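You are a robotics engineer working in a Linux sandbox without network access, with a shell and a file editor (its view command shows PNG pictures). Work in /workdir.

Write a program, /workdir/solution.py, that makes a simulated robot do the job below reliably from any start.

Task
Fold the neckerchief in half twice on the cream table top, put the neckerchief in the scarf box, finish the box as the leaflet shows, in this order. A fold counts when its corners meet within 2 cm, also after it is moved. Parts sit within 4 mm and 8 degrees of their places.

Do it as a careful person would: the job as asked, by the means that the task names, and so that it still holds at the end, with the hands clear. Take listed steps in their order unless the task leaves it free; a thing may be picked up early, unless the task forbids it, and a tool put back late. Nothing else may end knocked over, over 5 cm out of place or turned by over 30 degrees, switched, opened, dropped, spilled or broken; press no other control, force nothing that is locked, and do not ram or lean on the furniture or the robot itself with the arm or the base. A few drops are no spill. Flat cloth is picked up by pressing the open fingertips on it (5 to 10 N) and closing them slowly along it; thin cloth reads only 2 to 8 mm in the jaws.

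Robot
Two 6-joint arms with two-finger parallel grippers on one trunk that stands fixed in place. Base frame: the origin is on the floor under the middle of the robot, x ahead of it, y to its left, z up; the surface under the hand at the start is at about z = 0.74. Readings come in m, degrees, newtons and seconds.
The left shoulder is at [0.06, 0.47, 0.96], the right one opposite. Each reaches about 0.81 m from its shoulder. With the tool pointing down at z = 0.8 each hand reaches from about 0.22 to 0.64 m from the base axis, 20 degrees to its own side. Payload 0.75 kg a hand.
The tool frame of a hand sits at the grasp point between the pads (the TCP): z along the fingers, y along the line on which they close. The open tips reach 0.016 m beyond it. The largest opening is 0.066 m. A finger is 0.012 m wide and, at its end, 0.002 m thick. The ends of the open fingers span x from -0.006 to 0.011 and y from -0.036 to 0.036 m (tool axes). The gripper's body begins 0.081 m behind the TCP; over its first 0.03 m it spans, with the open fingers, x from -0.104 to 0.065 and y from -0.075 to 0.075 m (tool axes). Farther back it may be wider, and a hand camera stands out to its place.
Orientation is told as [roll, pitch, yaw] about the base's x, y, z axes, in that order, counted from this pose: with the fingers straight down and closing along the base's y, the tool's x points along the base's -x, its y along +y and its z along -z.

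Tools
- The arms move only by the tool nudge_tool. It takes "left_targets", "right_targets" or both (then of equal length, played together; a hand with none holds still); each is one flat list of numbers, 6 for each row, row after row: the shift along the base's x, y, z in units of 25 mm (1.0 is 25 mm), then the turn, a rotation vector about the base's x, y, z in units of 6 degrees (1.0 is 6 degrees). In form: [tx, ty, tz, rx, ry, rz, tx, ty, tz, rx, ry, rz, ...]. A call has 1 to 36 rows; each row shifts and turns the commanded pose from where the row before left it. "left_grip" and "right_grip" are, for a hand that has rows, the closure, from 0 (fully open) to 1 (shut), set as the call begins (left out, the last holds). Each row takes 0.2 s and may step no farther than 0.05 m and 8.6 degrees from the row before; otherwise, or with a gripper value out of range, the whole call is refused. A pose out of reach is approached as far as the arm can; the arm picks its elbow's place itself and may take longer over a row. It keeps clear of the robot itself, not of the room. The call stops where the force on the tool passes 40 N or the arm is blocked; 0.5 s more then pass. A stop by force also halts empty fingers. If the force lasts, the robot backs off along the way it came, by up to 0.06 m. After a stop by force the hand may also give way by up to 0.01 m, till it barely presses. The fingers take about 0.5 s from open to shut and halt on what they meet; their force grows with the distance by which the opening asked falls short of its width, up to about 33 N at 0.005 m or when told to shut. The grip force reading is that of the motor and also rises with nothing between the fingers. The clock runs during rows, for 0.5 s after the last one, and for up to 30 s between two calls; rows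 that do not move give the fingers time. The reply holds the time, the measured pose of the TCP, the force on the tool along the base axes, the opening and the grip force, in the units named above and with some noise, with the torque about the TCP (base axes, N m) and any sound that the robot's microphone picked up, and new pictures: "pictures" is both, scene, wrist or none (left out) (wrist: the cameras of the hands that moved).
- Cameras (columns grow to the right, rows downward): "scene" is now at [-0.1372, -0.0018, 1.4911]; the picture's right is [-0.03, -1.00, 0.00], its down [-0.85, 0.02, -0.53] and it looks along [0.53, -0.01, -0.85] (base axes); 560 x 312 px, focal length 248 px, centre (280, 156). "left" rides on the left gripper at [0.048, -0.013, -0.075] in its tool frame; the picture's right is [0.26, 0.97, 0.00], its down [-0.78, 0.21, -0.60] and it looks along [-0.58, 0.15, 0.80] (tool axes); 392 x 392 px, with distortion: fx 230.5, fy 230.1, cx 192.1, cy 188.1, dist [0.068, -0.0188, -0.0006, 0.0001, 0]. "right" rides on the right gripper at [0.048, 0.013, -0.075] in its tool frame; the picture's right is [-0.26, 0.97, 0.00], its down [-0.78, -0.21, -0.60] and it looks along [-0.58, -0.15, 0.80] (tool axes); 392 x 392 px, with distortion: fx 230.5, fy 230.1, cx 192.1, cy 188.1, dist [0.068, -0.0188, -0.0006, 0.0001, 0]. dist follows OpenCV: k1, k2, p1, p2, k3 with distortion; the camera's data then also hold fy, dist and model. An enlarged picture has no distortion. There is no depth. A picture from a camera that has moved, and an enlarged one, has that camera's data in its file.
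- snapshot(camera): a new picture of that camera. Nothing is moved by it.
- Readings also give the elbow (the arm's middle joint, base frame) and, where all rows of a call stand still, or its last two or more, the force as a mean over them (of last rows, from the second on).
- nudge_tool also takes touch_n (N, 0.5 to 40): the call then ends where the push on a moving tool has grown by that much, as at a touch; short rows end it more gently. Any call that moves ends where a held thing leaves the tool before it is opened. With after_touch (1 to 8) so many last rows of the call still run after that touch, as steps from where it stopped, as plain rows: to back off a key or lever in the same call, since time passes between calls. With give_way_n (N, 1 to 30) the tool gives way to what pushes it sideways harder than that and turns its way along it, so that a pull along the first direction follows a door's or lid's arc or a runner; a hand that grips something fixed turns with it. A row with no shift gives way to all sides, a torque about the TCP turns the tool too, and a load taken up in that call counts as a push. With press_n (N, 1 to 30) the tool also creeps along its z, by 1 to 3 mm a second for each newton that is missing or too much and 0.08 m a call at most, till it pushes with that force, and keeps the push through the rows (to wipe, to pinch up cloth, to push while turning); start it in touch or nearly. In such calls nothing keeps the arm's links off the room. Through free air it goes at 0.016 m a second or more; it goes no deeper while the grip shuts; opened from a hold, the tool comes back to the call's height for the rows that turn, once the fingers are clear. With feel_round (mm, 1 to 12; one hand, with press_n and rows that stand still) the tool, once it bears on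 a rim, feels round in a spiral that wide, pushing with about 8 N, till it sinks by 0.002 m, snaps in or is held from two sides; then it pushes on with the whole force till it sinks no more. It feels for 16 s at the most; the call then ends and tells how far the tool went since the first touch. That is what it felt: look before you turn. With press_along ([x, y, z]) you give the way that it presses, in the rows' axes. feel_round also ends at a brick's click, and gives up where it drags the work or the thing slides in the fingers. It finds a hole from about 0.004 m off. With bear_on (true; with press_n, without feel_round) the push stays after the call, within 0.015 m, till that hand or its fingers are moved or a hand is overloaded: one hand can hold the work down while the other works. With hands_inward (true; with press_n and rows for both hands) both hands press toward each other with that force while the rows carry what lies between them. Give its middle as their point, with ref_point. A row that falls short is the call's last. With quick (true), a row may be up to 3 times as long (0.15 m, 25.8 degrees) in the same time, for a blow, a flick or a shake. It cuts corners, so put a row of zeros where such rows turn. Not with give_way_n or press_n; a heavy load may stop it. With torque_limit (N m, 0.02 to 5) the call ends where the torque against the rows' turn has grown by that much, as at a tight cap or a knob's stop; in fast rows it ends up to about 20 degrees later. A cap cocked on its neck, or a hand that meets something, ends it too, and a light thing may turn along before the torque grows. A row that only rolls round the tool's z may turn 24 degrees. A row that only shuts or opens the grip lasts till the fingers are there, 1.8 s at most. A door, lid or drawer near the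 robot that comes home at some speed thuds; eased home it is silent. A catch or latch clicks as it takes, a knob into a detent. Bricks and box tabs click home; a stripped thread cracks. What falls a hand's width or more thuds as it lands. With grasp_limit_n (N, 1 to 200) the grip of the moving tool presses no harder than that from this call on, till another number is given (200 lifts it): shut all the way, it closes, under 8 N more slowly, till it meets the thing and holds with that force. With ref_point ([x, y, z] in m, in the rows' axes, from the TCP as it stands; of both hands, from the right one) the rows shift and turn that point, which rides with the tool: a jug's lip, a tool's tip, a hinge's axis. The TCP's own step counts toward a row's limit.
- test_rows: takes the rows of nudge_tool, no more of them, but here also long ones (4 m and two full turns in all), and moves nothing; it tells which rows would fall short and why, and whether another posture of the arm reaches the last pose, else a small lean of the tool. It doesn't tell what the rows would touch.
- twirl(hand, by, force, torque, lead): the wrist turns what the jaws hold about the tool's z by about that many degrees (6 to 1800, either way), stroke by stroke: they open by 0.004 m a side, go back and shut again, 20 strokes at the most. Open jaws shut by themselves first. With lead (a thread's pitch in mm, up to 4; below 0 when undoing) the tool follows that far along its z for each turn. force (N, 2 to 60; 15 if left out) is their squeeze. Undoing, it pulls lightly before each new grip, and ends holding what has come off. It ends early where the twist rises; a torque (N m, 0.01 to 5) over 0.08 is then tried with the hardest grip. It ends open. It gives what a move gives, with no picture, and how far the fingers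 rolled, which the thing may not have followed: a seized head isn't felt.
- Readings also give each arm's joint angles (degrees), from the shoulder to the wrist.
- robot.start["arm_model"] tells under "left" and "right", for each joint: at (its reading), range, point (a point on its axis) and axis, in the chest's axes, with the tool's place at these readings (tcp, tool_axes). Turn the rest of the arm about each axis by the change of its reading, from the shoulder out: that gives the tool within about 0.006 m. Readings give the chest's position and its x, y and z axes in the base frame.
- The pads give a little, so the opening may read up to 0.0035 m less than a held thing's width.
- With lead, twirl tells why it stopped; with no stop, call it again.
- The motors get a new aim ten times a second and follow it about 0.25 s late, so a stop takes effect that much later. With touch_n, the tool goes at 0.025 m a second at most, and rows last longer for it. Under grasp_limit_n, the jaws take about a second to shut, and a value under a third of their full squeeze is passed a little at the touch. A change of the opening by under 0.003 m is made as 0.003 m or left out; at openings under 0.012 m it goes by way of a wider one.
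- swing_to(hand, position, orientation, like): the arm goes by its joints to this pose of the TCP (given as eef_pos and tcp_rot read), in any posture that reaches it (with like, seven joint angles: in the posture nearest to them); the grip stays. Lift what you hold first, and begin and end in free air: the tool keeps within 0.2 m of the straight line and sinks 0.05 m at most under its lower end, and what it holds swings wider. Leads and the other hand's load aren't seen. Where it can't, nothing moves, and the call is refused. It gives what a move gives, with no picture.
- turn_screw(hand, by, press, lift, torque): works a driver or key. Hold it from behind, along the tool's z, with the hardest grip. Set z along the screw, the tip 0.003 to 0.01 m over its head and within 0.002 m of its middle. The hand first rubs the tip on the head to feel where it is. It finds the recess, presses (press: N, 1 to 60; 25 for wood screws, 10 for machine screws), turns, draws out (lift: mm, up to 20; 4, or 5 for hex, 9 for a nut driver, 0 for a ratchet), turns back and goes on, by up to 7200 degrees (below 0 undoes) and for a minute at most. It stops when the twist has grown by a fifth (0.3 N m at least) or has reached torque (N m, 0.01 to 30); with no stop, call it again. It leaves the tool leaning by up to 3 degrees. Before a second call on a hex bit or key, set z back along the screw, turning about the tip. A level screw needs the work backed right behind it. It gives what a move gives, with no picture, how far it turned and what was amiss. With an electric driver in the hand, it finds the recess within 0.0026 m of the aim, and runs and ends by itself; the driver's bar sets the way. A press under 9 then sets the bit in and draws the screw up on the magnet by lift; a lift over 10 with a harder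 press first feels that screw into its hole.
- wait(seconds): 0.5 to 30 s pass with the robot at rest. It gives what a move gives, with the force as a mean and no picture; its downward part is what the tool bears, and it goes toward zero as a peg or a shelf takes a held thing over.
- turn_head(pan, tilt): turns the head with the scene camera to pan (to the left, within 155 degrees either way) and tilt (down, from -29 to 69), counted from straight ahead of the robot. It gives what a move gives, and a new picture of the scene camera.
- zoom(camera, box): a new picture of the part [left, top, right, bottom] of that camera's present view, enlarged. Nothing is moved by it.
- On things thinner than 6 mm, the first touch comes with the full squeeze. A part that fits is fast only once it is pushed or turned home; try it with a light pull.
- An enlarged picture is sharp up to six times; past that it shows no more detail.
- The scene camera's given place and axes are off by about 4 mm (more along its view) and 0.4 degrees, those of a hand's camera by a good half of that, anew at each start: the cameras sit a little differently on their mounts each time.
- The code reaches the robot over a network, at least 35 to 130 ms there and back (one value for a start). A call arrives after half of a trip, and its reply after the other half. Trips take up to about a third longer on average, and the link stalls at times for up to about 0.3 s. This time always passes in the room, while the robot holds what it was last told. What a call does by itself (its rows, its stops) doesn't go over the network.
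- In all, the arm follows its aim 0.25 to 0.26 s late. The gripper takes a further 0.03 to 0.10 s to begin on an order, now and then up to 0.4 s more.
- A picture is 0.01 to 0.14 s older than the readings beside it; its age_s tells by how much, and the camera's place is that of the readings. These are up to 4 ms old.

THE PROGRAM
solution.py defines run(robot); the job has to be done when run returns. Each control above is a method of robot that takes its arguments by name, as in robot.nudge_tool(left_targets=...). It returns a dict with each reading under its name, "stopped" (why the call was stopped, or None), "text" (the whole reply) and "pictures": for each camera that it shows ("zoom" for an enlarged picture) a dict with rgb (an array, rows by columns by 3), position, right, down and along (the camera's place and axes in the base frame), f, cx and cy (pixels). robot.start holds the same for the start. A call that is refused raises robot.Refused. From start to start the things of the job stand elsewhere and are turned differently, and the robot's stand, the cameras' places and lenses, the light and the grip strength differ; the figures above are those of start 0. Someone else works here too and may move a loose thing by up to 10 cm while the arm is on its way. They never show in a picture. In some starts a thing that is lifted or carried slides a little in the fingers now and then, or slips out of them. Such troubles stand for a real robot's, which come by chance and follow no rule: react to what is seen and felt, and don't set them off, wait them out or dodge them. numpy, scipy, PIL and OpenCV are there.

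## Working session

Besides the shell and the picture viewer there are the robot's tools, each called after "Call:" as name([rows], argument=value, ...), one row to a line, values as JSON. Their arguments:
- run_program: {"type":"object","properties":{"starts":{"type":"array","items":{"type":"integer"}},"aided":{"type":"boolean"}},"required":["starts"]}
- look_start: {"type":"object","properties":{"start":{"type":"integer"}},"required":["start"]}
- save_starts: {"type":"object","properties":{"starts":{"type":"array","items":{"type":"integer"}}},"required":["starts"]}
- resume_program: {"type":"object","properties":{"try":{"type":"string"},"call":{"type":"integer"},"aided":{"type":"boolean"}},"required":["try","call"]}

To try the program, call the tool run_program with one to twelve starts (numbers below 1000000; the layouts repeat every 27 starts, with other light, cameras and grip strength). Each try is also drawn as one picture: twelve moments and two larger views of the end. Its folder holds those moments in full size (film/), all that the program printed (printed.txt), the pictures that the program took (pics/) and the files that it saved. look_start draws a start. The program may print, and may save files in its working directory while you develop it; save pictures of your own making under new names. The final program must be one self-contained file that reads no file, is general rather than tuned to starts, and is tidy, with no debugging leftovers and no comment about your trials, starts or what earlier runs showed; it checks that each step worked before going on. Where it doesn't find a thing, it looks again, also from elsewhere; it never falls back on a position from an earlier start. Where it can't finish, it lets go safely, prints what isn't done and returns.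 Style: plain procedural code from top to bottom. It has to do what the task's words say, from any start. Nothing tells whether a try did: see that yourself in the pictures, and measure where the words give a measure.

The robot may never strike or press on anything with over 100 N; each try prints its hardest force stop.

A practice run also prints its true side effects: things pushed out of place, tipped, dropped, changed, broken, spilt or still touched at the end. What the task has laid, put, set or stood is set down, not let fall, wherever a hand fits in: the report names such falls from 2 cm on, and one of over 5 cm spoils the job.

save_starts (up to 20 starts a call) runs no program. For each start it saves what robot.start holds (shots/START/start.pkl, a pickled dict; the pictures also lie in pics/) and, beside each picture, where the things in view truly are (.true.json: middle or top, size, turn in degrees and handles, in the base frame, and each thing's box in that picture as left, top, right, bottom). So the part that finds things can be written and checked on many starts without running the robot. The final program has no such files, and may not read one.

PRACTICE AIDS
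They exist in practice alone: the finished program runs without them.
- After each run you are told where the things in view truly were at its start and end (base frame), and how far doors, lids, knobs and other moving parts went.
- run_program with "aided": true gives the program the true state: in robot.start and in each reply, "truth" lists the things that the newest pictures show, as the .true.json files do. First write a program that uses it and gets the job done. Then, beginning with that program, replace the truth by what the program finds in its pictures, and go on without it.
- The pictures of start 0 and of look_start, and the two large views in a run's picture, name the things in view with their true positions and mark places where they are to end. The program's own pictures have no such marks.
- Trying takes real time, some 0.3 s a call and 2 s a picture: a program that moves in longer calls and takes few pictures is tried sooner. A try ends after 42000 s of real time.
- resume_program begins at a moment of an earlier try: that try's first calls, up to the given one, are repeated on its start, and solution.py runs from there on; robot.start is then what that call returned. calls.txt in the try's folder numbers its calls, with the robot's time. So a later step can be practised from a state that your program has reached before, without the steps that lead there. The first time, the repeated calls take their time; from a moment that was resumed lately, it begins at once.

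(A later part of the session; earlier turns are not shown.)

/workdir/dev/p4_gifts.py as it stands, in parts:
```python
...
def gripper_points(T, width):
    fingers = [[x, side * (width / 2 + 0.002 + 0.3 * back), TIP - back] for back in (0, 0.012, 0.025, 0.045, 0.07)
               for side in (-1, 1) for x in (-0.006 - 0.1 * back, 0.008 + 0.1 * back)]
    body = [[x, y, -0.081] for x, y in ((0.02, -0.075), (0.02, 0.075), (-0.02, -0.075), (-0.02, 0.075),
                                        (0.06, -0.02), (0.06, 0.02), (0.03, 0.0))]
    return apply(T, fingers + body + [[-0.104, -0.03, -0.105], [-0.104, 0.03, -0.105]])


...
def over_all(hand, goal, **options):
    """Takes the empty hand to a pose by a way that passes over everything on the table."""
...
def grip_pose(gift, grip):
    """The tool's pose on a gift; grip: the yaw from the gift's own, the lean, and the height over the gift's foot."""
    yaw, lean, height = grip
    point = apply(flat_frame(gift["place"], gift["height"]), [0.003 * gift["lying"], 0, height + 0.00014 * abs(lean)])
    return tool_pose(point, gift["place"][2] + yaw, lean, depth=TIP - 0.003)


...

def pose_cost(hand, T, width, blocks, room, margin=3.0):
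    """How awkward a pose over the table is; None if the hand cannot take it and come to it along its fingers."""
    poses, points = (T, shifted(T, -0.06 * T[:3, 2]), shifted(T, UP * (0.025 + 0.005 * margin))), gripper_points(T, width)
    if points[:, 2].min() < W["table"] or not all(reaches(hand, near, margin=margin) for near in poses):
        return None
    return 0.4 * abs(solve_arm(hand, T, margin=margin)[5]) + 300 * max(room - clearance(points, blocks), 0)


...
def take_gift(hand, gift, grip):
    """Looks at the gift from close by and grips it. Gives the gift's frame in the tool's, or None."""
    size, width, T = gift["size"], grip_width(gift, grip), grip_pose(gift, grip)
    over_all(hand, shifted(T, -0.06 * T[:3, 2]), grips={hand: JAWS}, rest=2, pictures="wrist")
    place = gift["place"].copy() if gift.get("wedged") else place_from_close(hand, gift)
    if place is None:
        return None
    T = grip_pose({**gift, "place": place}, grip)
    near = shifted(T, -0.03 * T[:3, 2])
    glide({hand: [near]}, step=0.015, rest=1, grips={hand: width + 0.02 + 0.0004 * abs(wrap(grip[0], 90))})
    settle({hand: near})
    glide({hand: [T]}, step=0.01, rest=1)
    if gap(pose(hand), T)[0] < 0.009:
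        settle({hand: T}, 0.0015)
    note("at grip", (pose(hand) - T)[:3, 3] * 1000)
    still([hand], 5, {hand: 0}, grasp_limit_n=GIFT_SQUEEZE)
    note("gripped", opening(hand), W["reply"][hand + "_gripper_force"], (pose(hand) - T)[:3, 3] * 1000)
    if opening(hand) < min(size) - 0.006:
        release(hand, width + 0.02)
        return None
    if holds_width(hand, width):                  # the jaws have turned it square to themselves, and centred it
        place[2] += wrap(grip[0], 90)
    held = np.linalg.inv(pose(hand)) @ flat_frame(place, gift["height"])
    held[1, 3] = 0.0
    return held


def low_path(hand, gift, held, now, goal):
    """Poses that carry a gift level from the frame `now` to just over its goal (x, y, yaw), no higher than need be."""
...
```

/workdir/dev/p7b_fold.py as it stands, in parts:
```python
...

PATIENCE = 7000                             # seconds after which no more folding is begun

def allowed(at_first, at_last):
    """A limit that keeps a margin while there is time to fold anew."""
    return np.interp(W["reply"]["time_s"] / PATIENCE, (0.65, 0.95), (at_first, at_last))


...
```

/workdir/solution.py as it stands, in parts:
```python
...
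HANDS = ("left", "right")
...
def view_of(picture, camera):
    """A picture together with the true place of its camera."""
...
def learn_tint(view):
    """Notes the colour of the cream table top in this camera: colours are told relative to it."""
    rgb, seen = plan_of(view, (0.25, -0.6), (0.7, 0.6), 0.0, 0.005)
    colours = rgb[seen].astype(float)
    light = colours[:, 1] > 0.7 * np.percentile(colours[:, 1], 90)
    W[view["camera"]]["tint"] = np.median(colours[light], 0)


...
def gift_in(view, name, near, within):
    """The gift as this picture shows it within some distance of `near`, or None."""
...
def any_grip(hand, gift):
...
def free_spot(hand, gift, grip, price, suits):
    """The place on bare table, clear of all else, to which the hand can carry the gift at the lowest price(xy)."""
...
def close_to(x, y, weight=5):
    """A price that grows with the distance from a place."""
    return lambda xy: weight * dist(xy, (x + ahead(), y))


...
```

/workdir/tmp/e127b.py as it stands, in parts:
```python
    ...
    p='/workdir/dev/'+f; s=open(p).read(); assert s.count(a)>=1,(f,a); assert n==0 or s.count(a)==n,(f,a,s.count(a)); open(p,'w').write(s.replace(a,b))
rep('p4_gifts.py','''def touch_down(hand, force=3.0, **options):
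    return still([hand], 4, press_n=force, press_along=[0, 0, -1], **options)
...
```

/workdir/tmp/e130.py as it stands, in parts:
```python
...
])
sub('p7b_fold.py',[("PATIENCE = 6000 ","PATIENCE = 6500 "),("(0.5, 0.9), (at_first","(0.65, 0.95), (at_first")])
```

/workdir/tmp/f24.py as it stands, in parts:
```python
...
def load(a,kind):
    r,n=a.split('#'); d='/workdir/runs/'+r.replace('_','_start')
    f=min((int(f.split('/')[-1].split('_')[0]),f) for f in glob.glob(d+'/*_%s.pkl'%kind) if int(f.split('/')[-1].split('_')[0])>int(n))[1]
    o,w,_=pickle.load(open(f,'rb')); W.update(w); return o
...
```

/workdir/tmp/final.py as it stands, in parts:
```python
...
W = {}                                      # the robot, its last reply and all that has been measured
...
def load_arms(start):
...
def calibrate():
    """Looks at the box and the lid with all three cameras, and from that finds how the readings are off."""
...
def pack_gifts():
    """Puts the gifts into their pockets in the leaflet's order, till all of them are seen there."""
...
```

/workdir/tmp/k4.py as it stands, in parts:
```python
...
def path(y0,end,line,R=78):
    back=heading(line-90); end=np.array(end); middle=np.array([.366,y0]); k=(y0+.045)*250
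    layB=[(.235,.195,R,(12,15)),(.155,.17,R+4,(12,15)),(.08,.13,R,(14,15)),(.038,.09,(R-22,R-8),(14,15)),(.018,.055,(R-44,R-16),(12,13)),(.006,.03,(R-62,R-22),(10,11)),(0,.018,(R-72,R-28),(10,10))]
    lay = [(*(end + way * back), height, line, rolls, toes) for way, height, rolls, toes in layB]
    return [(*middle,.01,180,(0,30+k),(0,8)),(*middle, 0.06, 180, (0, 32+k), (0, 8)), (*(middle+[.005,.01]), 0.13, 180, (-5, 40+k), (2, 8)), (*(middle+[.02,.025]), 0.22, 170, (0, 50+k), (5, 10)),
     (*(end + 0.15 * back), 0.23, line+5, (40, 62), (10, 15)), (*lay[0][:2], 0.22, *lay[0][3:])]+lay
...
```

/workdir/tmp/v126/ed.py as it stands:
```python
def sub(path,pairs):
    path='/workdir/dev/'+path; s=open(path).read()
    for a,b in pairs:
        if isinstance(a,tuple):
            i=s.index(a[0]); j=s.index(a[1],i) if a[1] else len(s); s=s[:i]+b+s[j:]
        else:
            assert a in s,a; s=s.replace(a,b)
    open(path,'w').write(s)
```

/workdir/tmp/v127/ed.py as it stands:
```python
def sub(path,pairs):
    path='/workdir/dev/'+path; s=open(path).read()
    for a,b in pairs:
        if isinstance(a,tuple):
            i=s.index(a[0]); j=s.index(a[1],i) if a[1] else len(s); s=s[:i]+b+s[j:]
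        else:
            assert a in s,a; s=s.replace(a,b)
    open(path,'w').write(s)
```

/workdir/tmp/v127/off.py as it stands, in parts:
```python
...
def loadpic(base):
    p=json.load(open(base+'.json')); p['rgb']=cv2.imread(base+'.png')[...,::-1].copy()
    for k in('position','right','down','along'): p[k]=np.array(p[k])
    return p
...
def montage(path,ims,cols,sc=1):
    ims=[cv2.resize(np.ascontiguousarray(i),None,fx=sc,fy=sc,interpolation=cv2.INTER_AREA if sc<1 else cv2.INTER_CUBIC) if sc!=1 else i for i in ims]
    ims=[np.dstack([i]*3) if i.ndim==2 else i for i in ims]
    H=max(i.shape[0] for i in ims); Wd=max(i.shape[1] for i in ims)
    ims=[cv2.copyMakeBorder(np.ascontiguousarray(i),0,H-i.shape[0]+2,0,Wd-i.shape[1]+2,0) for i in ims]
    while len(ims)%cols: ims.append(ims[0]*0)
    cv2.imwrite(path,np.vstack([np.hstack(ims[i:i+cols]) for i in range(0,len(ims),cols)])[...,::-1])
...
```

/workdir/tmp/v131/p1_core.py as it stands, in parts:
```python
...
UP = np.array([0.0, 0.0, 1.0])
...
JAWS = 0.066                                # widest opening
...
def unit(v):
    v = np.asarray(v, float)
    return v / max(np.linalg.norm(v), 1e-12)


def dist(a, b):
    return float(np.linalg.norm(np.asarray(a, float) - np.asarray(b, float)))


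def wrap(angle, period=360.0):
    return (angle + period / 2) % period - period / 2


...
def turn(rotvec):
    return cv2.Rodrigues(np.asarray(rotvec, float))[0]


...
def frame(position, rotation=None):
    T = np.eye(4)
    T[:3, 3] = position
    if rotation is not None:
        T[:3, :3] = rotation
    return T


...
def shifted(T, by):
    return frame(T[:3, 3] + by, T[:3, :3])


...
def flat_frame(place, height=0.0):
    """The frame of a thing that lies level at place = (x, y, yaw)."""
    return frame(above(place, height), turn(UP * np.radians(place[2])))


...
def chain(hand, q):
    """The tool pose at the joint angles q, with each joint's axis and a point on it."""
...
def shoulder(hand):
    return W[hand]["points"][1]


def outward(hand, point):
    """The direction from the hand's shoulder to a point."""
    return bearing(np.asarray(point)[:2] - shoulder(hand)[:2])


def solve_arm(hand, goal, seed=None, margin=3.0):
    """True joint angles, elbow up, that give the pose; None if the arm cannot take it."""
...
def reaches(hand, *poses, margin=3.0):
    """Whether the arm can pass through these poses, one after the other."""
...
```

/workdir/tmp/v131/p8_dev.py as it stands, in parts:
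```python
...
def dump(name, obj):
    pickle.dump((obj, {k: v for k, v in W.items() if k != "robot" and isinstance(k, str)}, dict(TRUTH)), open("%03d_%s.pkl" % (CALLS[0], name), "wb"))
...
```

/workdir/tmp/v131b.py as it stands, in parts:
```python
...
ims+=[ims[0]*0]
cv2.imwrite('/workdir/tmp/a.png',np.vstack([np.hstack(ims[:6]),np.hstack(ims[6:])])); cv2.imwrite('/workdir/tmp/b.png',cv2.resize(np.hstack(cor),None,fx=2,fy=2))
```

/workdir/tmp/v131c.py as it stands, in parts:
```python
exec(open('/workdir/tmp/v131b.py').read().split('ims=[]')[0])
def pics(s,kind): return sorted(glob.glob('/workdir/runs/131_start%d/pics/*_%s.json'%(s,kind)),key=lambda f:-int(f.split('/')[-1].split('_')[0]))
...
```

View /workdir/tmp/a.png

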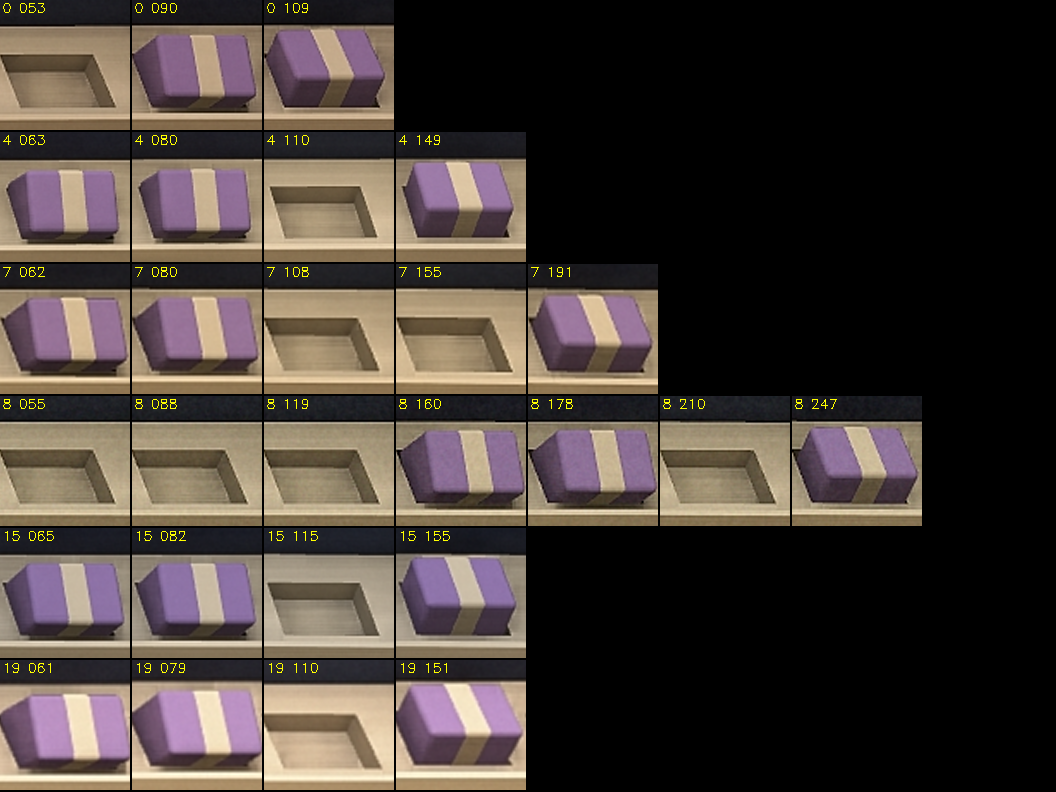

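```bash
cd /workdir; python3 -B - <<'EOF'
import sys; sys.path.insert(0,'dev')
from ed import sub
sub('p7b_fold.py',[('PATIENCE = 7000                             #','PATIENCE = 10000                            #'),
 ('np.interp(W["reply"]["time_s"] / PATIENCE, (0.65, 0.95),','np.interp(W["reply"]["time_s"] / PATIENCE, (0.455, 0.665),')])
EOF
python3 -B dev/final.py /workdir/tmp/final_133.py; diff tmp/final_131.py tmp/final_133.py
python3 -B - <<'EOF'
import pickle,glob
G={}; exec(compile(open('/workdir/tmp/final_133.py').read(),'f','exec'),G); W=G['W']; n=0; bad=[]
for tag,v,st in pickle.load(open('/workdir/tmp/pkall.pkl','rb')):
    W.clear(); W.update(st)
    for name in G['GIFTS']:
        o=G['off_seat'](v,name); n+=1
        if o>.003: bad.append((tag,name,round(o*1000,1)))
print(n,bad)
EOF
cp tmp/final_133.py solution.py; cat >> solution.py <<'EOF'


class Enough(BaseException): pass
def run(robot):
    W.update(robot=robot, reply=robot.start, table=0.74, scene={"mount": np.eye(4)})
    load_arms(robot.start)
    level, look_round = sits_level, survey
    def told(view, name, xy):
        r = level(view, name, xy)
        if not r: print("%.0f tilted" % W["reply"]["time_s"], name)
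        return r
    def timed():
        if W["reply"]["time_s"] > 680: raise Enough("time cap of the partial test")
        look_round()
    pack_gifts.__globals__.update(sits_level=told, survey=timed)
    calibrate(); pack_gifts()
    raise Enough("partial test only: gifts packed")
EOF
cat > tmp/v1020.py <<'EOF'
exec(open('/workdir/tmp/v131b.py').read().split('ims=[]')[0])
F=sorted(glob.glob('/workdir/runs/131_start1020/pics/*_zoom.png'),key=lambda f:-int(f.split('/')[-1].split('_')[0])); out=[]
for f in F:
    j=json.load(open(f[:-3]+'json'))
    if j['f']<900: continue
    a=cv2.imread(f); r=a[::4,::4].astype(float)
    if (r[...,2]>1.9*r[...,1]+10).mean()>.14: cv2.putText(a,f.split('/')[-1]+' f%d'%j['f'],(5,15),0,.5,(0,255,255),1); out.append(a)
    if len(out)==4: break
print(len(out)); out=(out+[np.zeros((312,560,3),np.uint8)]*4)[:4]; out=[cv2.resize(a,(560,312)) for a in out]
cv2.imwrite('/workdir/tmp/b.png',np.vstack([np.hstack(out[:2]),np.hstack(out[2:])]))
EOF
python3 -B tmp/v1020.py
```

```text
2744 lines
1264a1265,1273
> def sits_level(view, name, xy):
>     """Whether the light top of a gift in its pocket meets the darker front where it should. A tilt hardly changes the outline."""
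>     length, width, high = GIFTS[name][0]
>     T = flat_frame([*xy, W["box"][2]], POCKET_FLOOR + high)
>     edge = np.array([[-width / 2, side * share * length, 0] for side in (-1, 1) for share in (0.24, 0.28, 0.32, 0.36)])
>     top, front = (sample(view["colour"][2], project(view, apply(T, edge + by))).mean() for by in ([0.002, 0, 0], [0, 0, -0.0025]))
>     return top - front > 0.22
> 
> 
1272c1281
<             least = min(least, dist(place[:2], pocket[:2]) + 0.003 * (miss > 1.3))
---
>             least = min(least, dist(place[:2], pocket[:2]) + 0.003 * (miss > 1.3 or not sits_level(view, name, place[:2])))
2447c2456
< PATIENCE = 7000                             # seconds after which no more folding is begun
---
> PATIENCE = 10000                            # seconds after which no more folding is begun
2452c2461
<     return np.interp(W["reply"]["time_s"] / PATIENCE, (0.65, 0.95), (at_first, at_last))
---
>     return np.interp(W["reply"]["time_s"] / PATIENCE, (0.455, 0.665), (at_first, at_last))
255 [('118_41', 'guest soap', inf), ('118_41', 'lip balm', 9.8), ('124_79', 'ring case', inf), ('131_1012', 'guest soap', 4.3)]
4
```

View /workdir/tmp/b.png

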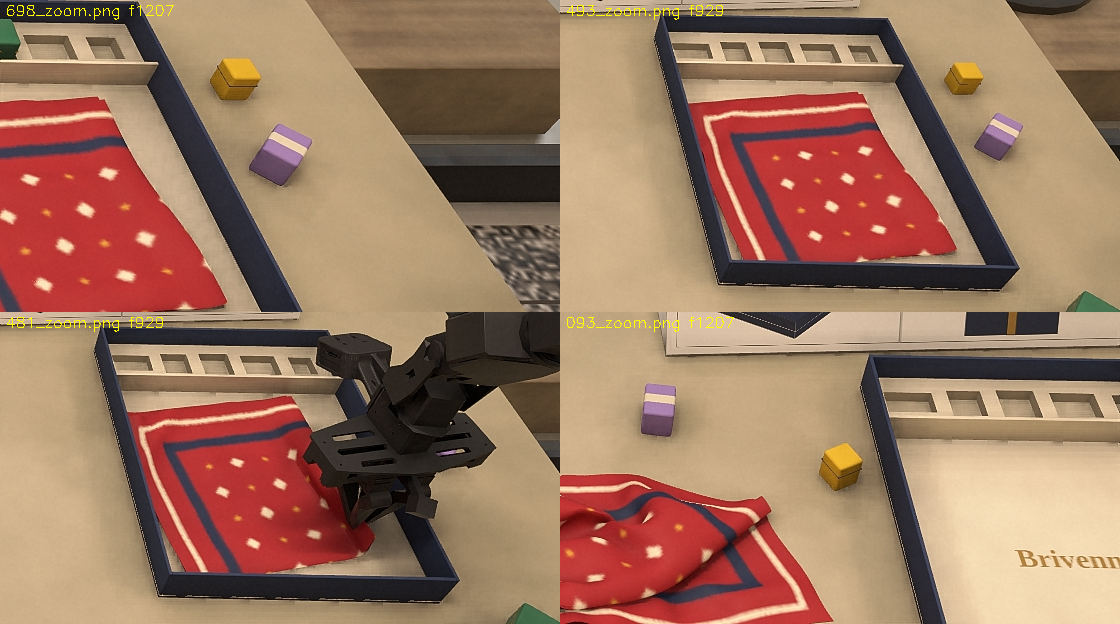

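Call:
run_program(starts=[1053,1057,1060,1068,1072], aided=true)

```text
start 1053: the program crashed; ended at 544 s after 407 calls; force stops 0; side effects: none; picture: runs/133_start1053/film.png
truly, at the start (base frame, m): neckerchief middle [0.467, 0.0, 0.759], its own corners [[0.483, 0.082, 0.741], [0.401, -0.006, 0.741], [0.448, -0.144, 0.741], [0.556, -0.004, 0.741]], 22% lying open; scarf box top [0.359, -0.385, 0.744], turned -90.0 degrees; scarf box lid middle [0.422, 0.461, 0.766], turned -96.0 degrees; scent bottle middle [0.715, 0.154, 0.756], turned -11.0 degrees; cedar block middle [0.626, 0.424, 0.755], turned 90.0 degrees; ring case middle [0.594, 0.254, 0.755], turned 81.0 degrees; guest soap middle [0.575, -0.12, 0.754], turned 78.0 degrees; lip balm middle [0.613, -0.399, 0.754], turned -33.0 degrees; scarf box middle [0.39, -0.385, 0.76], turned -90.0 degrees; leaflet middle [0.801, -0.324, 0.873], turned -88.0 degrees
truly, at the end (base frame, m): neckerchief middle [0.467, 0.0, 0.759], its own corners [[0.483, 0.082, 0.741], [0.401, -0.006, 0.741], [0.448, -0.144, 0.741], [0.556, -0.004, 0.741]], 22% lying open; scarf box top [0.347, -0.392, 0.744], turned -89.0 degrees; scarf box lid middle [0.422, 0.461, 0.766], turned -96.0 degrees; scent bottle middle [0.5, -0.3, 0.76], turned 91.0 degrees; cedar block middle [0.5, -0.348, 0.759], turned 1.0 degrees; ring case middle [0.5, -0.392, 0.759], turned 0.0 degrees; guest soap middle [0.5, -0.439, 0.758], turned 92.0 degrees; lip balm middle [0.502, -0.486, 0.758], turned 0.0 degrees; scarf box middle [0.377, -0.391, 0.76], turned -89.0 degrees
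Traceback (most recent call last):
  File "solution.py", line 2760, in run
    raise Enough("partial test only: gifts packed")
<run_path>.Enough: partial test only: gifts packed

start 1057: the program crashed; ended at 466 s after 350 calls; force stops 0; side effects: none; picture: runs/133_start1057/film.png
truly, at the start (base frame, m): neckerchief middle [0.447, 0.159, 0.759], its own corners [[0.431, 0.244, 0.741], [0.391, 0.153, 0.741], [0.406, -0.017, 0.741], [0.509, 0.177, 0.741]], 27% lying open; scarf box top [0.36, -0.285, 0.744], turned -90.0 degrees; scarf box lid middle [0.432, 0.501, 0.766], turned -84.0 degrees; scent bottle middle [0.682, 0.542, 0.756], turned -42.0 degrees; cedar block middle [0.743, 0.293, 0.755], turned 9.0 degrees; ring case middle [0.47, 0.294, 0.755], turned 60.0 degrees; guest soap middle [0.376, -0.054, 0.754], turned -178.0 degrees; lip balm middle [0.645, -0.189, 0.754], turned 58.0 degrees; scarf box middle [0.39, -0.285, 0.76], turned -90.0 degrees
truly, at the end (base frame, m): neckerchief middle [0.447, 0.159, 0.759], its own corners [[0.431, 0.244, 0.741], [0.391, 0.153, 0.741], [0.406, -0.017, 0.741], [0.509, 0.177, 0.741]], 27% lying open; scarf box top [0.356, -0.284, 0.744], turned -90.0 degrees; scarf box lid middle [0.432, 0.501, 0.766], turned -84.0 degrees; scent bottle middle [0.51, -0.194, 0.76], turned -90.0 degrees; cedar block middle [0.509, -0.241, 0.759], turned -90.0 degrees; ring case middle [0.509, -0.285, 0.759], turned 0.0 degrees; guest soap middle [0.509, -0.333, 0.758], turned 90.0 degrees; lip balm middle [0.51, -0.378, 0.758], turned 0.0 degrees
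Traceback (most recent call last):
  File "solution.py", line 2760, in run
    raise Enough("partial test only: gifts packed")
<run_path>.Enough: partial test only: gifts packed

start 1060: the program crashed; ended at 436 s after 333 calls; force stops 0; side effects: none; picture: runs/133_start1060/film.png
truly, at the start (base frame, m): neckerchief middle [0.444, -0.026, 0.758], its own corners [[0.457, 0.071, 0.741], [0.377, -0.013, 0.741], [0.404, -0.171, 0.741], [0.536, -0.028, 0.741]], 26% lying open; cream table top top [0.56, 0.0, 0.74], turned -90.0 degrees; scarf box top [0.359, -0.385, 0.744], turned -90.0 degrees; scarf box lid middle [0.383, 0.35, 0.766], turned -87.0 degrees; scent bottle middle [0.638, 0.102, 0.756], turned -154.0 degrees; cedar block middle [0.718, 0.218, 0.755], turned -161.0 degrees; ring case middle [0.487, 0.581, 0.755], turned 26.0 degrees; guest soap middle [0.547, -0.199, 0.754], turned -62.0 degrees; lip balm middle [0.581, -0.369, 0.754], turned -113.0 degrees; scarf box middle [0.39, -0.385, 0.76], turned -90.0 degrees
truly, at the end (base frame, m): neckerchief middle [0.444, -0.026, 0.758], its own corners [[0.457, 0.071, 0.741], [0.377, -0.013, 0.741], [0.404, -0.171, 0.741], [0.536, -0.028, 0.741]], 26% lying open; cream table top top [0.56, 0.0, 0.74], turned -90.0 degrees; scarf box top [0.349, -0.385, 0.744], turned -90.0 degrees; scarf box lid middle [0.383, 0.35, 0.766], turned -87.0 degrees; scent bottle middle [0.502, -0.292, 0.76], turned -89.0 degrees; cedar block middle [0.503, -0.341, 0.759], turned -179.0 degrees; ring case middle [0.502, -0.384, 0.759], turned -90.0 degrees; guest soap middle [0.503, -0.433, 0.758], turned -90.0 degrees; lip balm middle [0.502, -0.478, 0.758], turned -91.0 degrees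; scarf box middle [0.379, -0.384, 0.76], turned -90.0 degrees
Traceback (most recent call last):
  File "solution.py", line 2760, in run
    raise Enough("partial test only: gifts packed")
<run_path>.Enough: partial test only: gifts packed

start 1068: the program crashed; ended at 428 s after 405 calls; force stops 0; side effects: none; picture: runs/133_start1068/film.png
truly, at the start (base frame, m): neckerchief middle [0.437, 0.029, 0.759], its own corners [[0.438, 0.132, 0.741], [0.373, 0.028, 0.741], [0.452, -0.103, 0.741], [0.558, 0.083, 0.743]], 27% lying open; cream table top top [0.56, 0.05, 0.74], turned -90.0 degrees; scarf box top [0.359, -0.335, 0.744], turned -90.0 degrees; scarf box lid middle [0.415, 0.435, 0.766], turned -88.0 degrees; scent bottle middle [0.398, 0.218, 0.756], turned -70.0 degrees; cedar block middle [0.664, 0.464, 0.755], turned 72.0 degrees; ring case middle [0.766, 0.46, 0.755], turned 128.0 degrees; guest soap middle [0.523, -0.16, 0.754], turned 43.0 degrees; lip balm middle [0.639, 0.057, 0.754], turned 124.0 degrees; scarf box middle [0.39, -0.335, 0.76], turned -90.0 degrees
truly, at the end (base frame, m): neckerchief middle [0.437, 0.029, 0.759], its own corners [[0.438, 0.132, 0.741], [0.373, 0.028, 0.741], [0.452, -0.103, 0.741], [0.558, 0.083, 0.743]], 27% lying open; cream table top top [0.56, 0.05, 0.74], turned -90.0 degrees; scarf box top [0.357, -0.337, 0.744], turned -90.0 degrees; scarf box lid middle [0.415, 0.435, 0.766], turned -88.0 degrees; scent bottle middle [0.51, -0.246, 0.76], turned -90.0 degrees; cedar block middle [0.51, -0.293, 0.759], turned 0.0 degrees; ring case middle [0.512, -0.336, 0.759], turned 0.0 degrees; guest soap middle [0.51, -0.385, 0.758], turned 90.0 degrees; lip balm middle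 [0.651, -0.001, 0.754], turned 122.0 degrees
Traceback (most recent call last):
  File "solution.py", line 2759, in run
    calibrate(); pack_gifts()
                 ~~~~~~~~~~^^
  File "solution.py", line 1339, in pack_gifts
    raise Trouble("not in its pocket: " + ", ".join(loose))
<run_path>.Trouble: not in its pocket: lip balm

start 1072: the program crashed; ended at 621 s after 495 calls; force stops 0; side effects: none; picture: runs/133_start1072/film.png
truly, at the start (base frame, m): neckerchief middle [0.389, -0.093, 0.758], its own corners [[0.377, -0.002, 0.741], [0.346, -0.112, 0.741], [0.334, -0.251, 0.741], [0.467, -0.023, 0.741]], 25% lying open; cream table top top [0.56, -0.05, 0.74], turned -90.0 degrees; scarf box top [0.359, -0.435, 0.744], turned -90.0 degrees; scarf box lid middle [0.416, 0.382, 0.766], turned -80.0 degrees; scent bottle middle [0.715, 0.47, 0.756], turned -85.0 degrees; cedar block middle [0.382, 0.162, 0.755], turned -165.0 degrees; ring case middle [0.647, 0.144, 0.755], turned 137.0 degrees; guest soap middle [0.582, -0.187, 0.754], turned -100.0 degrees; lip balm middle [0.594, -0.357, 0.754], turned -74.0 degrees; scarf box middle [0.39, -0.435, 0.76], turned -90.0 degrees; leaflet middle [0.753, -0.485, 0.873], turned -81.0 degrees
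truly, at the end (base frame, m): neckerchief middle [0.389, -0.093, 0.758], its own corners [[0.377, -0.002, 0.741], [0.346, -0.112, 0.741], [0.334, -0.251, 0.741], [0.467, -0.023, 0.741]], 25% lying open; cream table top top [0.56, -0.05, 0.74], turned -90.0 degrees; scarf box top [0.345, -0.442, 0.744], turned -89.0 degrees; scarf box lid middle [0.416, 0.382, 0.766], turned -80.0 degrees; scent bottle middle [0.496, -0.348, 0.76], turned -89.0 degrees; cedar block middle [0.497, -0.396, 0.759], turned -179.0 degrees; ring case middle [0.498, -0.44, 0.759], turned 91.0 degrees; guest soap middle [0.498, -0.487, 0.758], turned -89.0 degrees; lip balm middle [0.499, -0.533, 0.758], turned -89.0 degrees; scarf box middle [0.375, -0.441, 0.76], turned -89.0 degrees
Traceback (most recent call last):
  File "solution.py", line 2760, in run
    raise Enough("partial test only: gifts packed")
<run_path>.Enough: partial test only: gifts packed
```

```bash
cd /workdir; cp tmp/final_133.py solution.py; tail -32 runs/133_start1068/calls.txt | tr '\n' ';'; echo
cat > tmp/pk5.py <<'EOF'
import sys; sys.path.insert(0,'/workdir/tmp'); sys.dont_write_bytecode=True
from pk import *
load(sorted(glob.glob('/workdir/runs/132_start15/*_seat.pkl'))[1])
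d='/workdir/runs/133_start1068'
learn_tint(view_of(loadpic(sorted(glob.glob(d+'/pics/*_scene.json'),key=num)[1][:-5]),'scene'))
Z=[view_of(loadpic(f[:-4]),'scene') for f in sorted(glob.glob(d+'/pics/*_zoom.png'),key=num)[-4:-2]]
g=gift_in(Z[1],'lip balm',np.array([.651,0]),.035); print(g)
W['gifts']={'lip balm':np.array([.651,0])}
for tag in ('with heap','without heap'):
    for h in HANDS:
        grip,c=any_grip(h,g); print(tag,h,grip,c, grip and free_spot(h,g,grip,close_to(0.42,W['box'][1]+.22) if h=='right' else close_to(.33,-.02,15),bool))
    W['cloth']=np.array([[*W['box'][:2]]])
montage('/workdir/tmp/a.png',[z['rgb'] for z in Z],2)
EOF
timeout 100 python3 tmp/pk5.py
```

```text
374 417.7 s zoom;375 417.8 s zoom;376 418.6 s snapshot;377 418.9 s zoom;378 419.0 s zoom;379 419.4 s snapshot;380 419.9 s snapshot;381 420.2 s zoom;382 420.3 s zoom;383 420.4 s zoom;384 420.5 s zoom;385 421.4 s snapshot;386 421.7 s zoom;387 421.9 s zoom;388 422.1 s snapshot;389 422.6 s snapshot;390 423.1 s zoom;391 423.1 s zoom;392 423.3 s zoom;393 423.4 s zoom;394 424.3 s snapshot;395 424.6 s zoom;396 424.7 s zoom;397 425.1 s snapshot;398 425.6 s snapshot;399 425.9 s zoom;400 426.0 s zoom;401 426.2 s zoom;402 426.3 s zoom;403 427.2 s snapshot;404 427.5 s zoom;405 427.6 s zoom;
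{'name': 'lip balm', 'size': (0.023, 0.023, 0.029), 'place': array([ 0.636,  0.007, 30.077]), 'height': 0.0, 'lying': False, 'miss': 0.5951107816013814, 'doubt': -0.0048892183986185556}
with heap left (105, -48, 0.016) 5.142174044372372 [ 0.3   -0.066  0.   ]
with heap right None inf None
without heap left (285, 48, 0.01) 4.035677228347443 [  0.34   -0.026 315.   ]
without heap right None inf None
```

View /workdir/tmp/a.png

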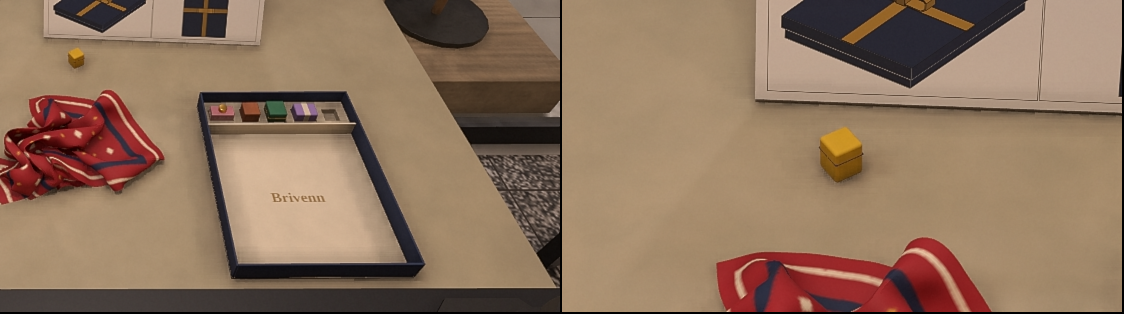

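```bash
cd /workdir; cat > tmp/pk6.py <<'EOF'
import sys; sys.path.insert(0,'/workdir/tmp'); sys.dont_write_bytecode=True
from pk import *
load(sorted(glob.glob('/workdir/runs/132_start15/*_seat.pkl'))[1]); print(shoulder('left'),shoulder('right'),np.degrees(W['left']['range']).ravel())
for tag in ('with heap','without heap'):
  for x in (.645,.651,.66,.67,.68):
    g={'name':'lip balm','size':(.023,.023,.029),'place':np.array([x,-.001,32.]),'height':0.0,'lying':False}; W['gifts']={'lip balm':g['place'][:2]}
    for h in HANDS:
        grip,c=any_grip(h,g); print(tag,x,h,grip,'%.1f'%c, grip and (np.degrees(solve_arm(h,grip_pose(g,grip),margin=0)).round(),free_spot(h,g,grip,close_to(0.42,W['box'][1]+.22) if h=='right' else close_to(.33,-.02,15),bool)))
  W['cloth']=np.array([[*W['box'][:2]]])
EOF
time timeout 100 python3 tmp/pk6.py; grep -n nudge runs/133_start1068/calls.txt | tail -8 | tr '\n' ';'
```

```text
[0.06 0.47 0.96] [ 0.06 -0.47  0.96] [-175.  175. -104.   70.    2.  178. -175.  175. -105.  126. -175.  175.]
with heap 0.645 left None inf None
with heap 0.645 right None inf None
with heap 0.651 left None inf None
with heap 0.651 right None inf None
with heap 0.66 left None inf None
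with heap 0.66 right None inf None
with heap 0.67 left None inf None
with heap 0.67 right None inf None
with heap 0.68 left None inf None
with heap 0.68 right None inf None
without heap 0.645 left None inf None
without heap 0.645 right None inf None
without heap 0.651 left None inf None
without heap 0.651 right None inf None
without heap 0.66 left None inf None
without heap 0.66 right None inf None
without heap 0.67 left None inf None
without heap 0.67 right None inf None
without heap 0.68 left None inf None
without heap 0.68 right None inf None
269:269 368.0 s nudge_tool;270:270 369.2 s nudge_tool;271:271 371.0 s nudge_tool;281:281 381.1 s nudge_tool;282:282 382.4 s nudge_tool;283:283 383.6 s nudge_tool;284:284 386.2 s nudge_tool;288:288 387.9 s nudge_tool;real	0m4.404s
user	0m4.538s
sys	0m0.056s
```

```bash
cd /workdir; cp dev/p4_gifts.py tmp/p4_133.py; python3 -B - <<'EOF'
import sys; sys.path.insert(0,'dev')
from ed import sub
sub('p4_gifts.py',[('def pose_cost(hand, T,','''def approach(hand, T):
    """The pose from which the hand comes to T along its fingers; it is more upright if the wrist would be straight there."""
    back = shifted(T, -0.06 * T[:3, 2])
    return back if reaches(hand, back, margin=0.0) else frame(back[:3, 3], turn(0.2 * np.cross(T[:3, 2], -UP)) @ T[:3, :3])


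def pose_cost(hand, T,'''),
('''    poses, points = (T, shifted(T, -0.06 * T[:3, 2]), shifted(''','''    back = shifted(T, -0.06 * T[:3, 2]) if margin else approach(hand, T)
    poses, points = (T, back, shifted('''),
('over_all(hand, shifted(T, -0.06 * T[:3, 2]), grips={hand: JAWS}','over_all(hand, approach(hand, T), grips={hand: JAWS}')])
EOF
cat >> tmp/pk6.py <<'EOF'
load(sorted(glob.glob('/workdir/runs/132_start15/*_seat.pkl'))[1])
g['place'][0]=.651; W['gifts']={'lip balm':g['place'][:2]}
for h in HANDS:
    grip,c=any_grip(h,g); goal=grip and free_spot(h,g,grip,close_to(0.42,W['box'][1]+.22) if h=='right' else close_to(.33,-.02,15),bool)
    if goal is None: continue
    T=grip_pose(g,grip); now=flat_frame(g['place']+[0,0,wrap(grip[0],90)]); q=None; print(h)
    for P in [approach(h,T),shifted(T,-.03*T[:3,2]),T]+low_path(h,g,np.linalg.inv(T)@now,now,goal)[::4]:
        q=solve_arm(h,P,q,-3); print('  ',np.degrees(q).round(),'%.3f'%(gripper_points(P,.04)[-9:,2].min()-W['table']))
st={k:v for k,v in W.items() if isinstance(k,str)}; pickle.dump((st,288),open('/workdir/tmp/mark_far.pkl','wb'))
EOF
time timeout 100 python3 tmp/pk6.py | sed 's/array//g; s/  */ /g'; grep -n "approach" dev/p*.py
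```

```text
[0.06 0.47 0.96] [ 0.06 -0.47 0.96] [-175. 175. -104. 70. 2. 178. -175. 175. -105. 126. -175. 175.]
with heap 0.645 left None inf None
with heap 0.645 right None inf None
with heap 0.651 left None inf None
with heap 0.651 right None inf None
with heap 0.66 left None inf None
with heap 0.66 right None inf None
with heap 0.67 left None inf None
with heap 0.67 right None inf None
with heap 0.68 left None inf None
with heap 0.68 right None inf None
without heap 0.645 left None inf None
without heap 0.645 right None inf None
without heap 0.651 left None inf None
without heap 0.651 right None inf None
without heap 0.66 left None inf None
without heap 0.66 right None inf None
without heap 0.67 left None inf None
without heap 0.67 right None inf None
without heap 0.68 left None inf None
without heap 0.68 right None inf None
dev/p4_gifts.py:126:def approach(hand, T):
dev/p4_gifts.py:134:    back = shifted(T, -0.06 * T[:3, 2]) if margin else approach(hand, T)
dev/p4_gifts.py:195:    over_all(hand, approach(hand, T), grips={hand: JAWS}, rest=2, pictures="wrist")
dev/p7_cloth.py:347:def fling(approach, lay, half, yaws):
dev/p7_cloth.py:350:    approach, lay = ([(min(x + ahead(), reach), height) for x, height in path] for path in (approach, lay))
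dev/p7_cloth.py:351:    return haul_both(approach + lay[:1], half, yaws, rest=10) and haul_both(lay[1:], half, yaws, brisk=True, rest=2)
real	0m11.416s
user	0m11.561s
sys	0m0.046s
```

```bash
cd /workdir; cat > tmp/pk7.py <<'EOF'
import sys; sys.path.insert(0,'/workdir/tmp'); sys.dont_write_bytecode=True
from pk import *
load(sorted(glob.glob('/workdir/runs/132_start15/*_seat.pkl'))[1]); h='left'; P=W[h]['points']
print(dist(P[1],P[2]),dist(P[2],P[4]),dist(P[4],W[h]['tool'][:3,3]),np.degrees(W[h]['offsets']),W['table'])
for e in (2,5,10,15,20,25,30): T,_,p=chain(h,np.radians([0,60,e,0,30,0])); print(e,'%.4f'%dist(p[1],p[4]),'%.1f'%np.degrees(np.arcsin(unit(p[4]-p[1])[2])),end=' | ')
print()
for h in HANDS: W[h]['range']=W[h]['range']*1.0
h='left'
for x in (.636,.651,.67):
    g={'name':'lip balm','size':(.023,.023,.029),'place':np.array([x,-.001,0.]),'height':0.0,'lying':False}; o=outward(h,g['place'])
    for height in (.016,.02):
      for lean in (45,48,51,54,57,60,63,66):
        T=grip_pose(g,(o+180+3,-lean,height)); out=[]
        for Q in (T,shifted(T,-.06*T[:3,2])):
            q=solve_arm(h,Q,None,-30); out.append(None if q is None else np.degrees(q)[1:].round())
        print(x,height,lean,*out,'%.3f'%(gripper_points(T,.04)[-9:,2].min()-W['table']))
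EOF
python3 tmp/pk7.py | sed 's/  */ /g; s/\. / /g'
```

```text
0.3059119317712206 0.30001049981625644 0.1997499937421776 [-0.008 0.04 0.479 -1.551 0.414 -0.547] 0.7405335680101652
2 0.6040 23.3 | 5 0.6050 21.8 | 10 0.6059 19.4 | 15 0.6056 16.9 | 20 0.6041 14.4 | 25 0.6015 11.9 | 30 0.5978 9.5 | 
0.636 0.016 45 [ 72 34 -6 29 -172.] [ 55 61 -9 20 -168.] 0.032
0.636 0.016 48 [ 70 40 -8 22 -170.] [ 54 65 -14 14 -163.] 0.024
0.636 0.016 51 [ 69 44 -11 16 -166.] [ 53 69 -26 8 -152.] 0.017
0.636 0.016 54 [ 68 48 -18 11 -159.] [ 53 72 -68 4 -109.] 0.009
0.636 0.016 57 [ 67 51 -36 6 -142.] [ 53 74 43 -6 140.] 0.001
0.636 0.016 60 [ 67 53 -94 4 -83.] [ 53 76 23 -10 160.] -0.007
0.636 0.016 63 [ 67 55 36 -7 146.] [ 54 78 16 -16 167.] -0.014
0.636 0.016 66 [ 68 57 22 -11 160.] [ 55 80 13 -21 170.] -0.022
0.636 0.02 45 [ 72 34 -6 29 -172.] [ 54 61 -9 20 -168.] 0.036
0.636 0.02 48 [ 70 40 -8 23 -170.] [ 53 65 -14 14 -164.] 0.028
0.636 0.02 51 [ 68 45 -11 17 -166.] [ 53 69 -25 8 -153.] 0.021
0.636 0.02 54 [ 67 48 -18 11 -160.] [ 53 72 -63 4 -114.] 0.013
0.636 0.02 57 [ 67 51 -35 6 -143.] [ 53 74 46 -5 137.] 0.005
0.636 0.02 60 [ 67 53 -91 4 -87.] [ 53 77 24 -10 159.] -0.003
0.636 0.02 63 [ 67 55 37 -6 145.] [ 53 78 16 -15 166.] -0.010
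0.636 0.02 66 [ 67 57 22 -11 160.] [ 54 80 13 -20 170.] -0.018
0.651 0.016 45 [ 82 13 -4 40 -174.] [ 58 55 -8 22 -170.] 0.032
0.651 0.016 48 [ 76 29 -6 28 -172.] [ 56 60 -12 16 -166.] 0.024
0.651 0.016 51 [ 73 35 -9 21 -169.] [ 56 64 -20 10 -158.] 0.017
0.651 0.016 54 [ 72 40 -13 15 -165.] [ 55 67 -44 5 -134.] 0.009
0.651 0.016 57 [ 71 44 -22 9 -155.] [ 55 70 64 -4 119.] 0.001
0.651 0.016 60 [ 70 47 -49 5 -129.] [ 55 72 29 -8 154.] -0.007
0.651 0.016 63 [ 70 49 63 -4 119.] [ 56 74 19 -13 164.] -0.014
0.651 0.016 66 [ 70 51 30 -8 152.] [ 56 76 14 -19 169.] -0.022
0.651 0.02 45 [ 81 15 -4 39 -174.] [ 57 55 -8 23 -170.] 0.036
0.651 0.02 48 [ 75 29 -6 28 -172.] [ 56 60 -11 17 -166.] 0.028
0.651 0.02 51 [ 73 36 -9 21 -169.] [ 55 64 -19 11 -158.] 0.021
0.651 0.02 54 [ 71 40 -13 15 -165.] [ 55 67 -41 6 -136.] 0.013
0.651 0.02 57 [ 70 44 -22 10 -156.] [ 55 70 -111 4 -66.] 0.005
0.651 0.02 60 [ 70 47 -47 5 -130.] [ 55 72 30 -8 153.] -0.003
0.651 0.02 63 [ 70 49 65 -4 117.] [ 55 74 19 -13 164.] -0.010
0.651 0.02 66 [ 70 51 31 -8 151.] [ 56 76 14 -18 168.] -0.018
0.67 0.016 45 None [ 62 47 -7 27 -171.] 0.032
0.67 0.016 48 None [ 60 53 -10 20 -168.] 0.024
0.67 0.016 51 None [ 59 57 -15 14 -163.] 0.017
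0.67 0.016 54 [ 79 25 -9 22 -169.] [ 58 61 -27 8 -150.] 0.009
0.67 0.016 57 [ 77 32 -13 15 -165.] [ 58 64 -71 4 -107.] 0.001
0.67 0.016 60 [ 75 36 -23 10 -155.] [ 58 67 43 -6 139.] -0.007
0.67 0.016 63 [ 75 39 -49 5 -129.] [ 58 69 23 -11 159.] -0.014
0.67 0.016 66 [ 75 41 65 -4 117.] [ 59 70 16 -16 166.] -0.022
0.67 0.02 45 None [ 61 47 -7 27 -171.] 0.036
0.67 0.02 48 None [ 60 53 -9 20 -168.] 0.028
0.67 0.02 51 None [ 58 57 -14 14 -163.] 0.021
0.67 0.02 54 [ 78 26 -9 22 -169.] [ 58 61 -26 8 -152.] 0.013
0.67 0.02 57 [ 76 32 -13 15 -165.] [ 57 64 -66 4 -111.] 0.005
0.67 0.02 60 [ 75 36 -22 10 -156.] [ 57 67 45 -6 137.] -0.003
0.67 0.02 63 [ 74 39 -48 5 -130.] [ 58 69 24 -10 158.] -0.010
0.67 0.02 66 [ 74 42 66 -4 116.] [ 58 71 17 -15 166.] -0.018
```

```bash
cd /workdir; cp tmp/p4_133.py dev/p4_gifts.py; python3 -B dev/final.py /workdir/solution.py; cmp solution.py tmp/final_133.py && echo same as tested build
head -n $(wc -l < solution.py) runs/133_start1053/solution.py | cmp - solution.py && echo matches run 133
python3 -B -c "
G={}; exec(compile(open('solution.py').read(),'solution.py','exec'),G); print(callable(G['run']),G['PATIENCE'])"
grep -nE "note\(|dump\(|mark\(|DEV|truth|TRUTH|open\(|pickle|Enough|partial test" solution.py; grep -nE "^(import|from) " solution.py; tail -18 solution.py; find . -name __pycache__ -not -path './runs/*' -prune -exec rm -r {} +
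```

```text
2744 lines
same as tested build
matches run 133
True 10000
5:import cv2
6:import numpy as np
7:from scipy.ndimage import map_coordinates
8:from scipy.optimize import least_squares
9:from scipy.spatial import ConvexHull
10:from scipy.spatial.transform import Rotation


# ---------------------------------------------------------------- the job

def run(robot):
    W.clear()
    W.update(robot=robot, reply=robot.start, table=0.74, scene={"mount": np.eye(4)})
    load_arms(robot.start)
    stages = [(calibrate, "finding the box and its lid"), (fold_into_box, "folding the neckerchief and putting it in the box"),
              (pack_gifts, "putting the gifts in their pockets"), (close_box, "putting the lid on")]
    for k, (stage, _) in enumerate(stages):
        try:
            stage()
        except Exception as trouble:
            free_the_hands(trouble)
            print("Not done: " + "; ".join(words for _, words in stages[k:]) + ".")
            return
    print("The neckerchief lies folded in the box, the gifts are in their pockets and the lid is on.")
```

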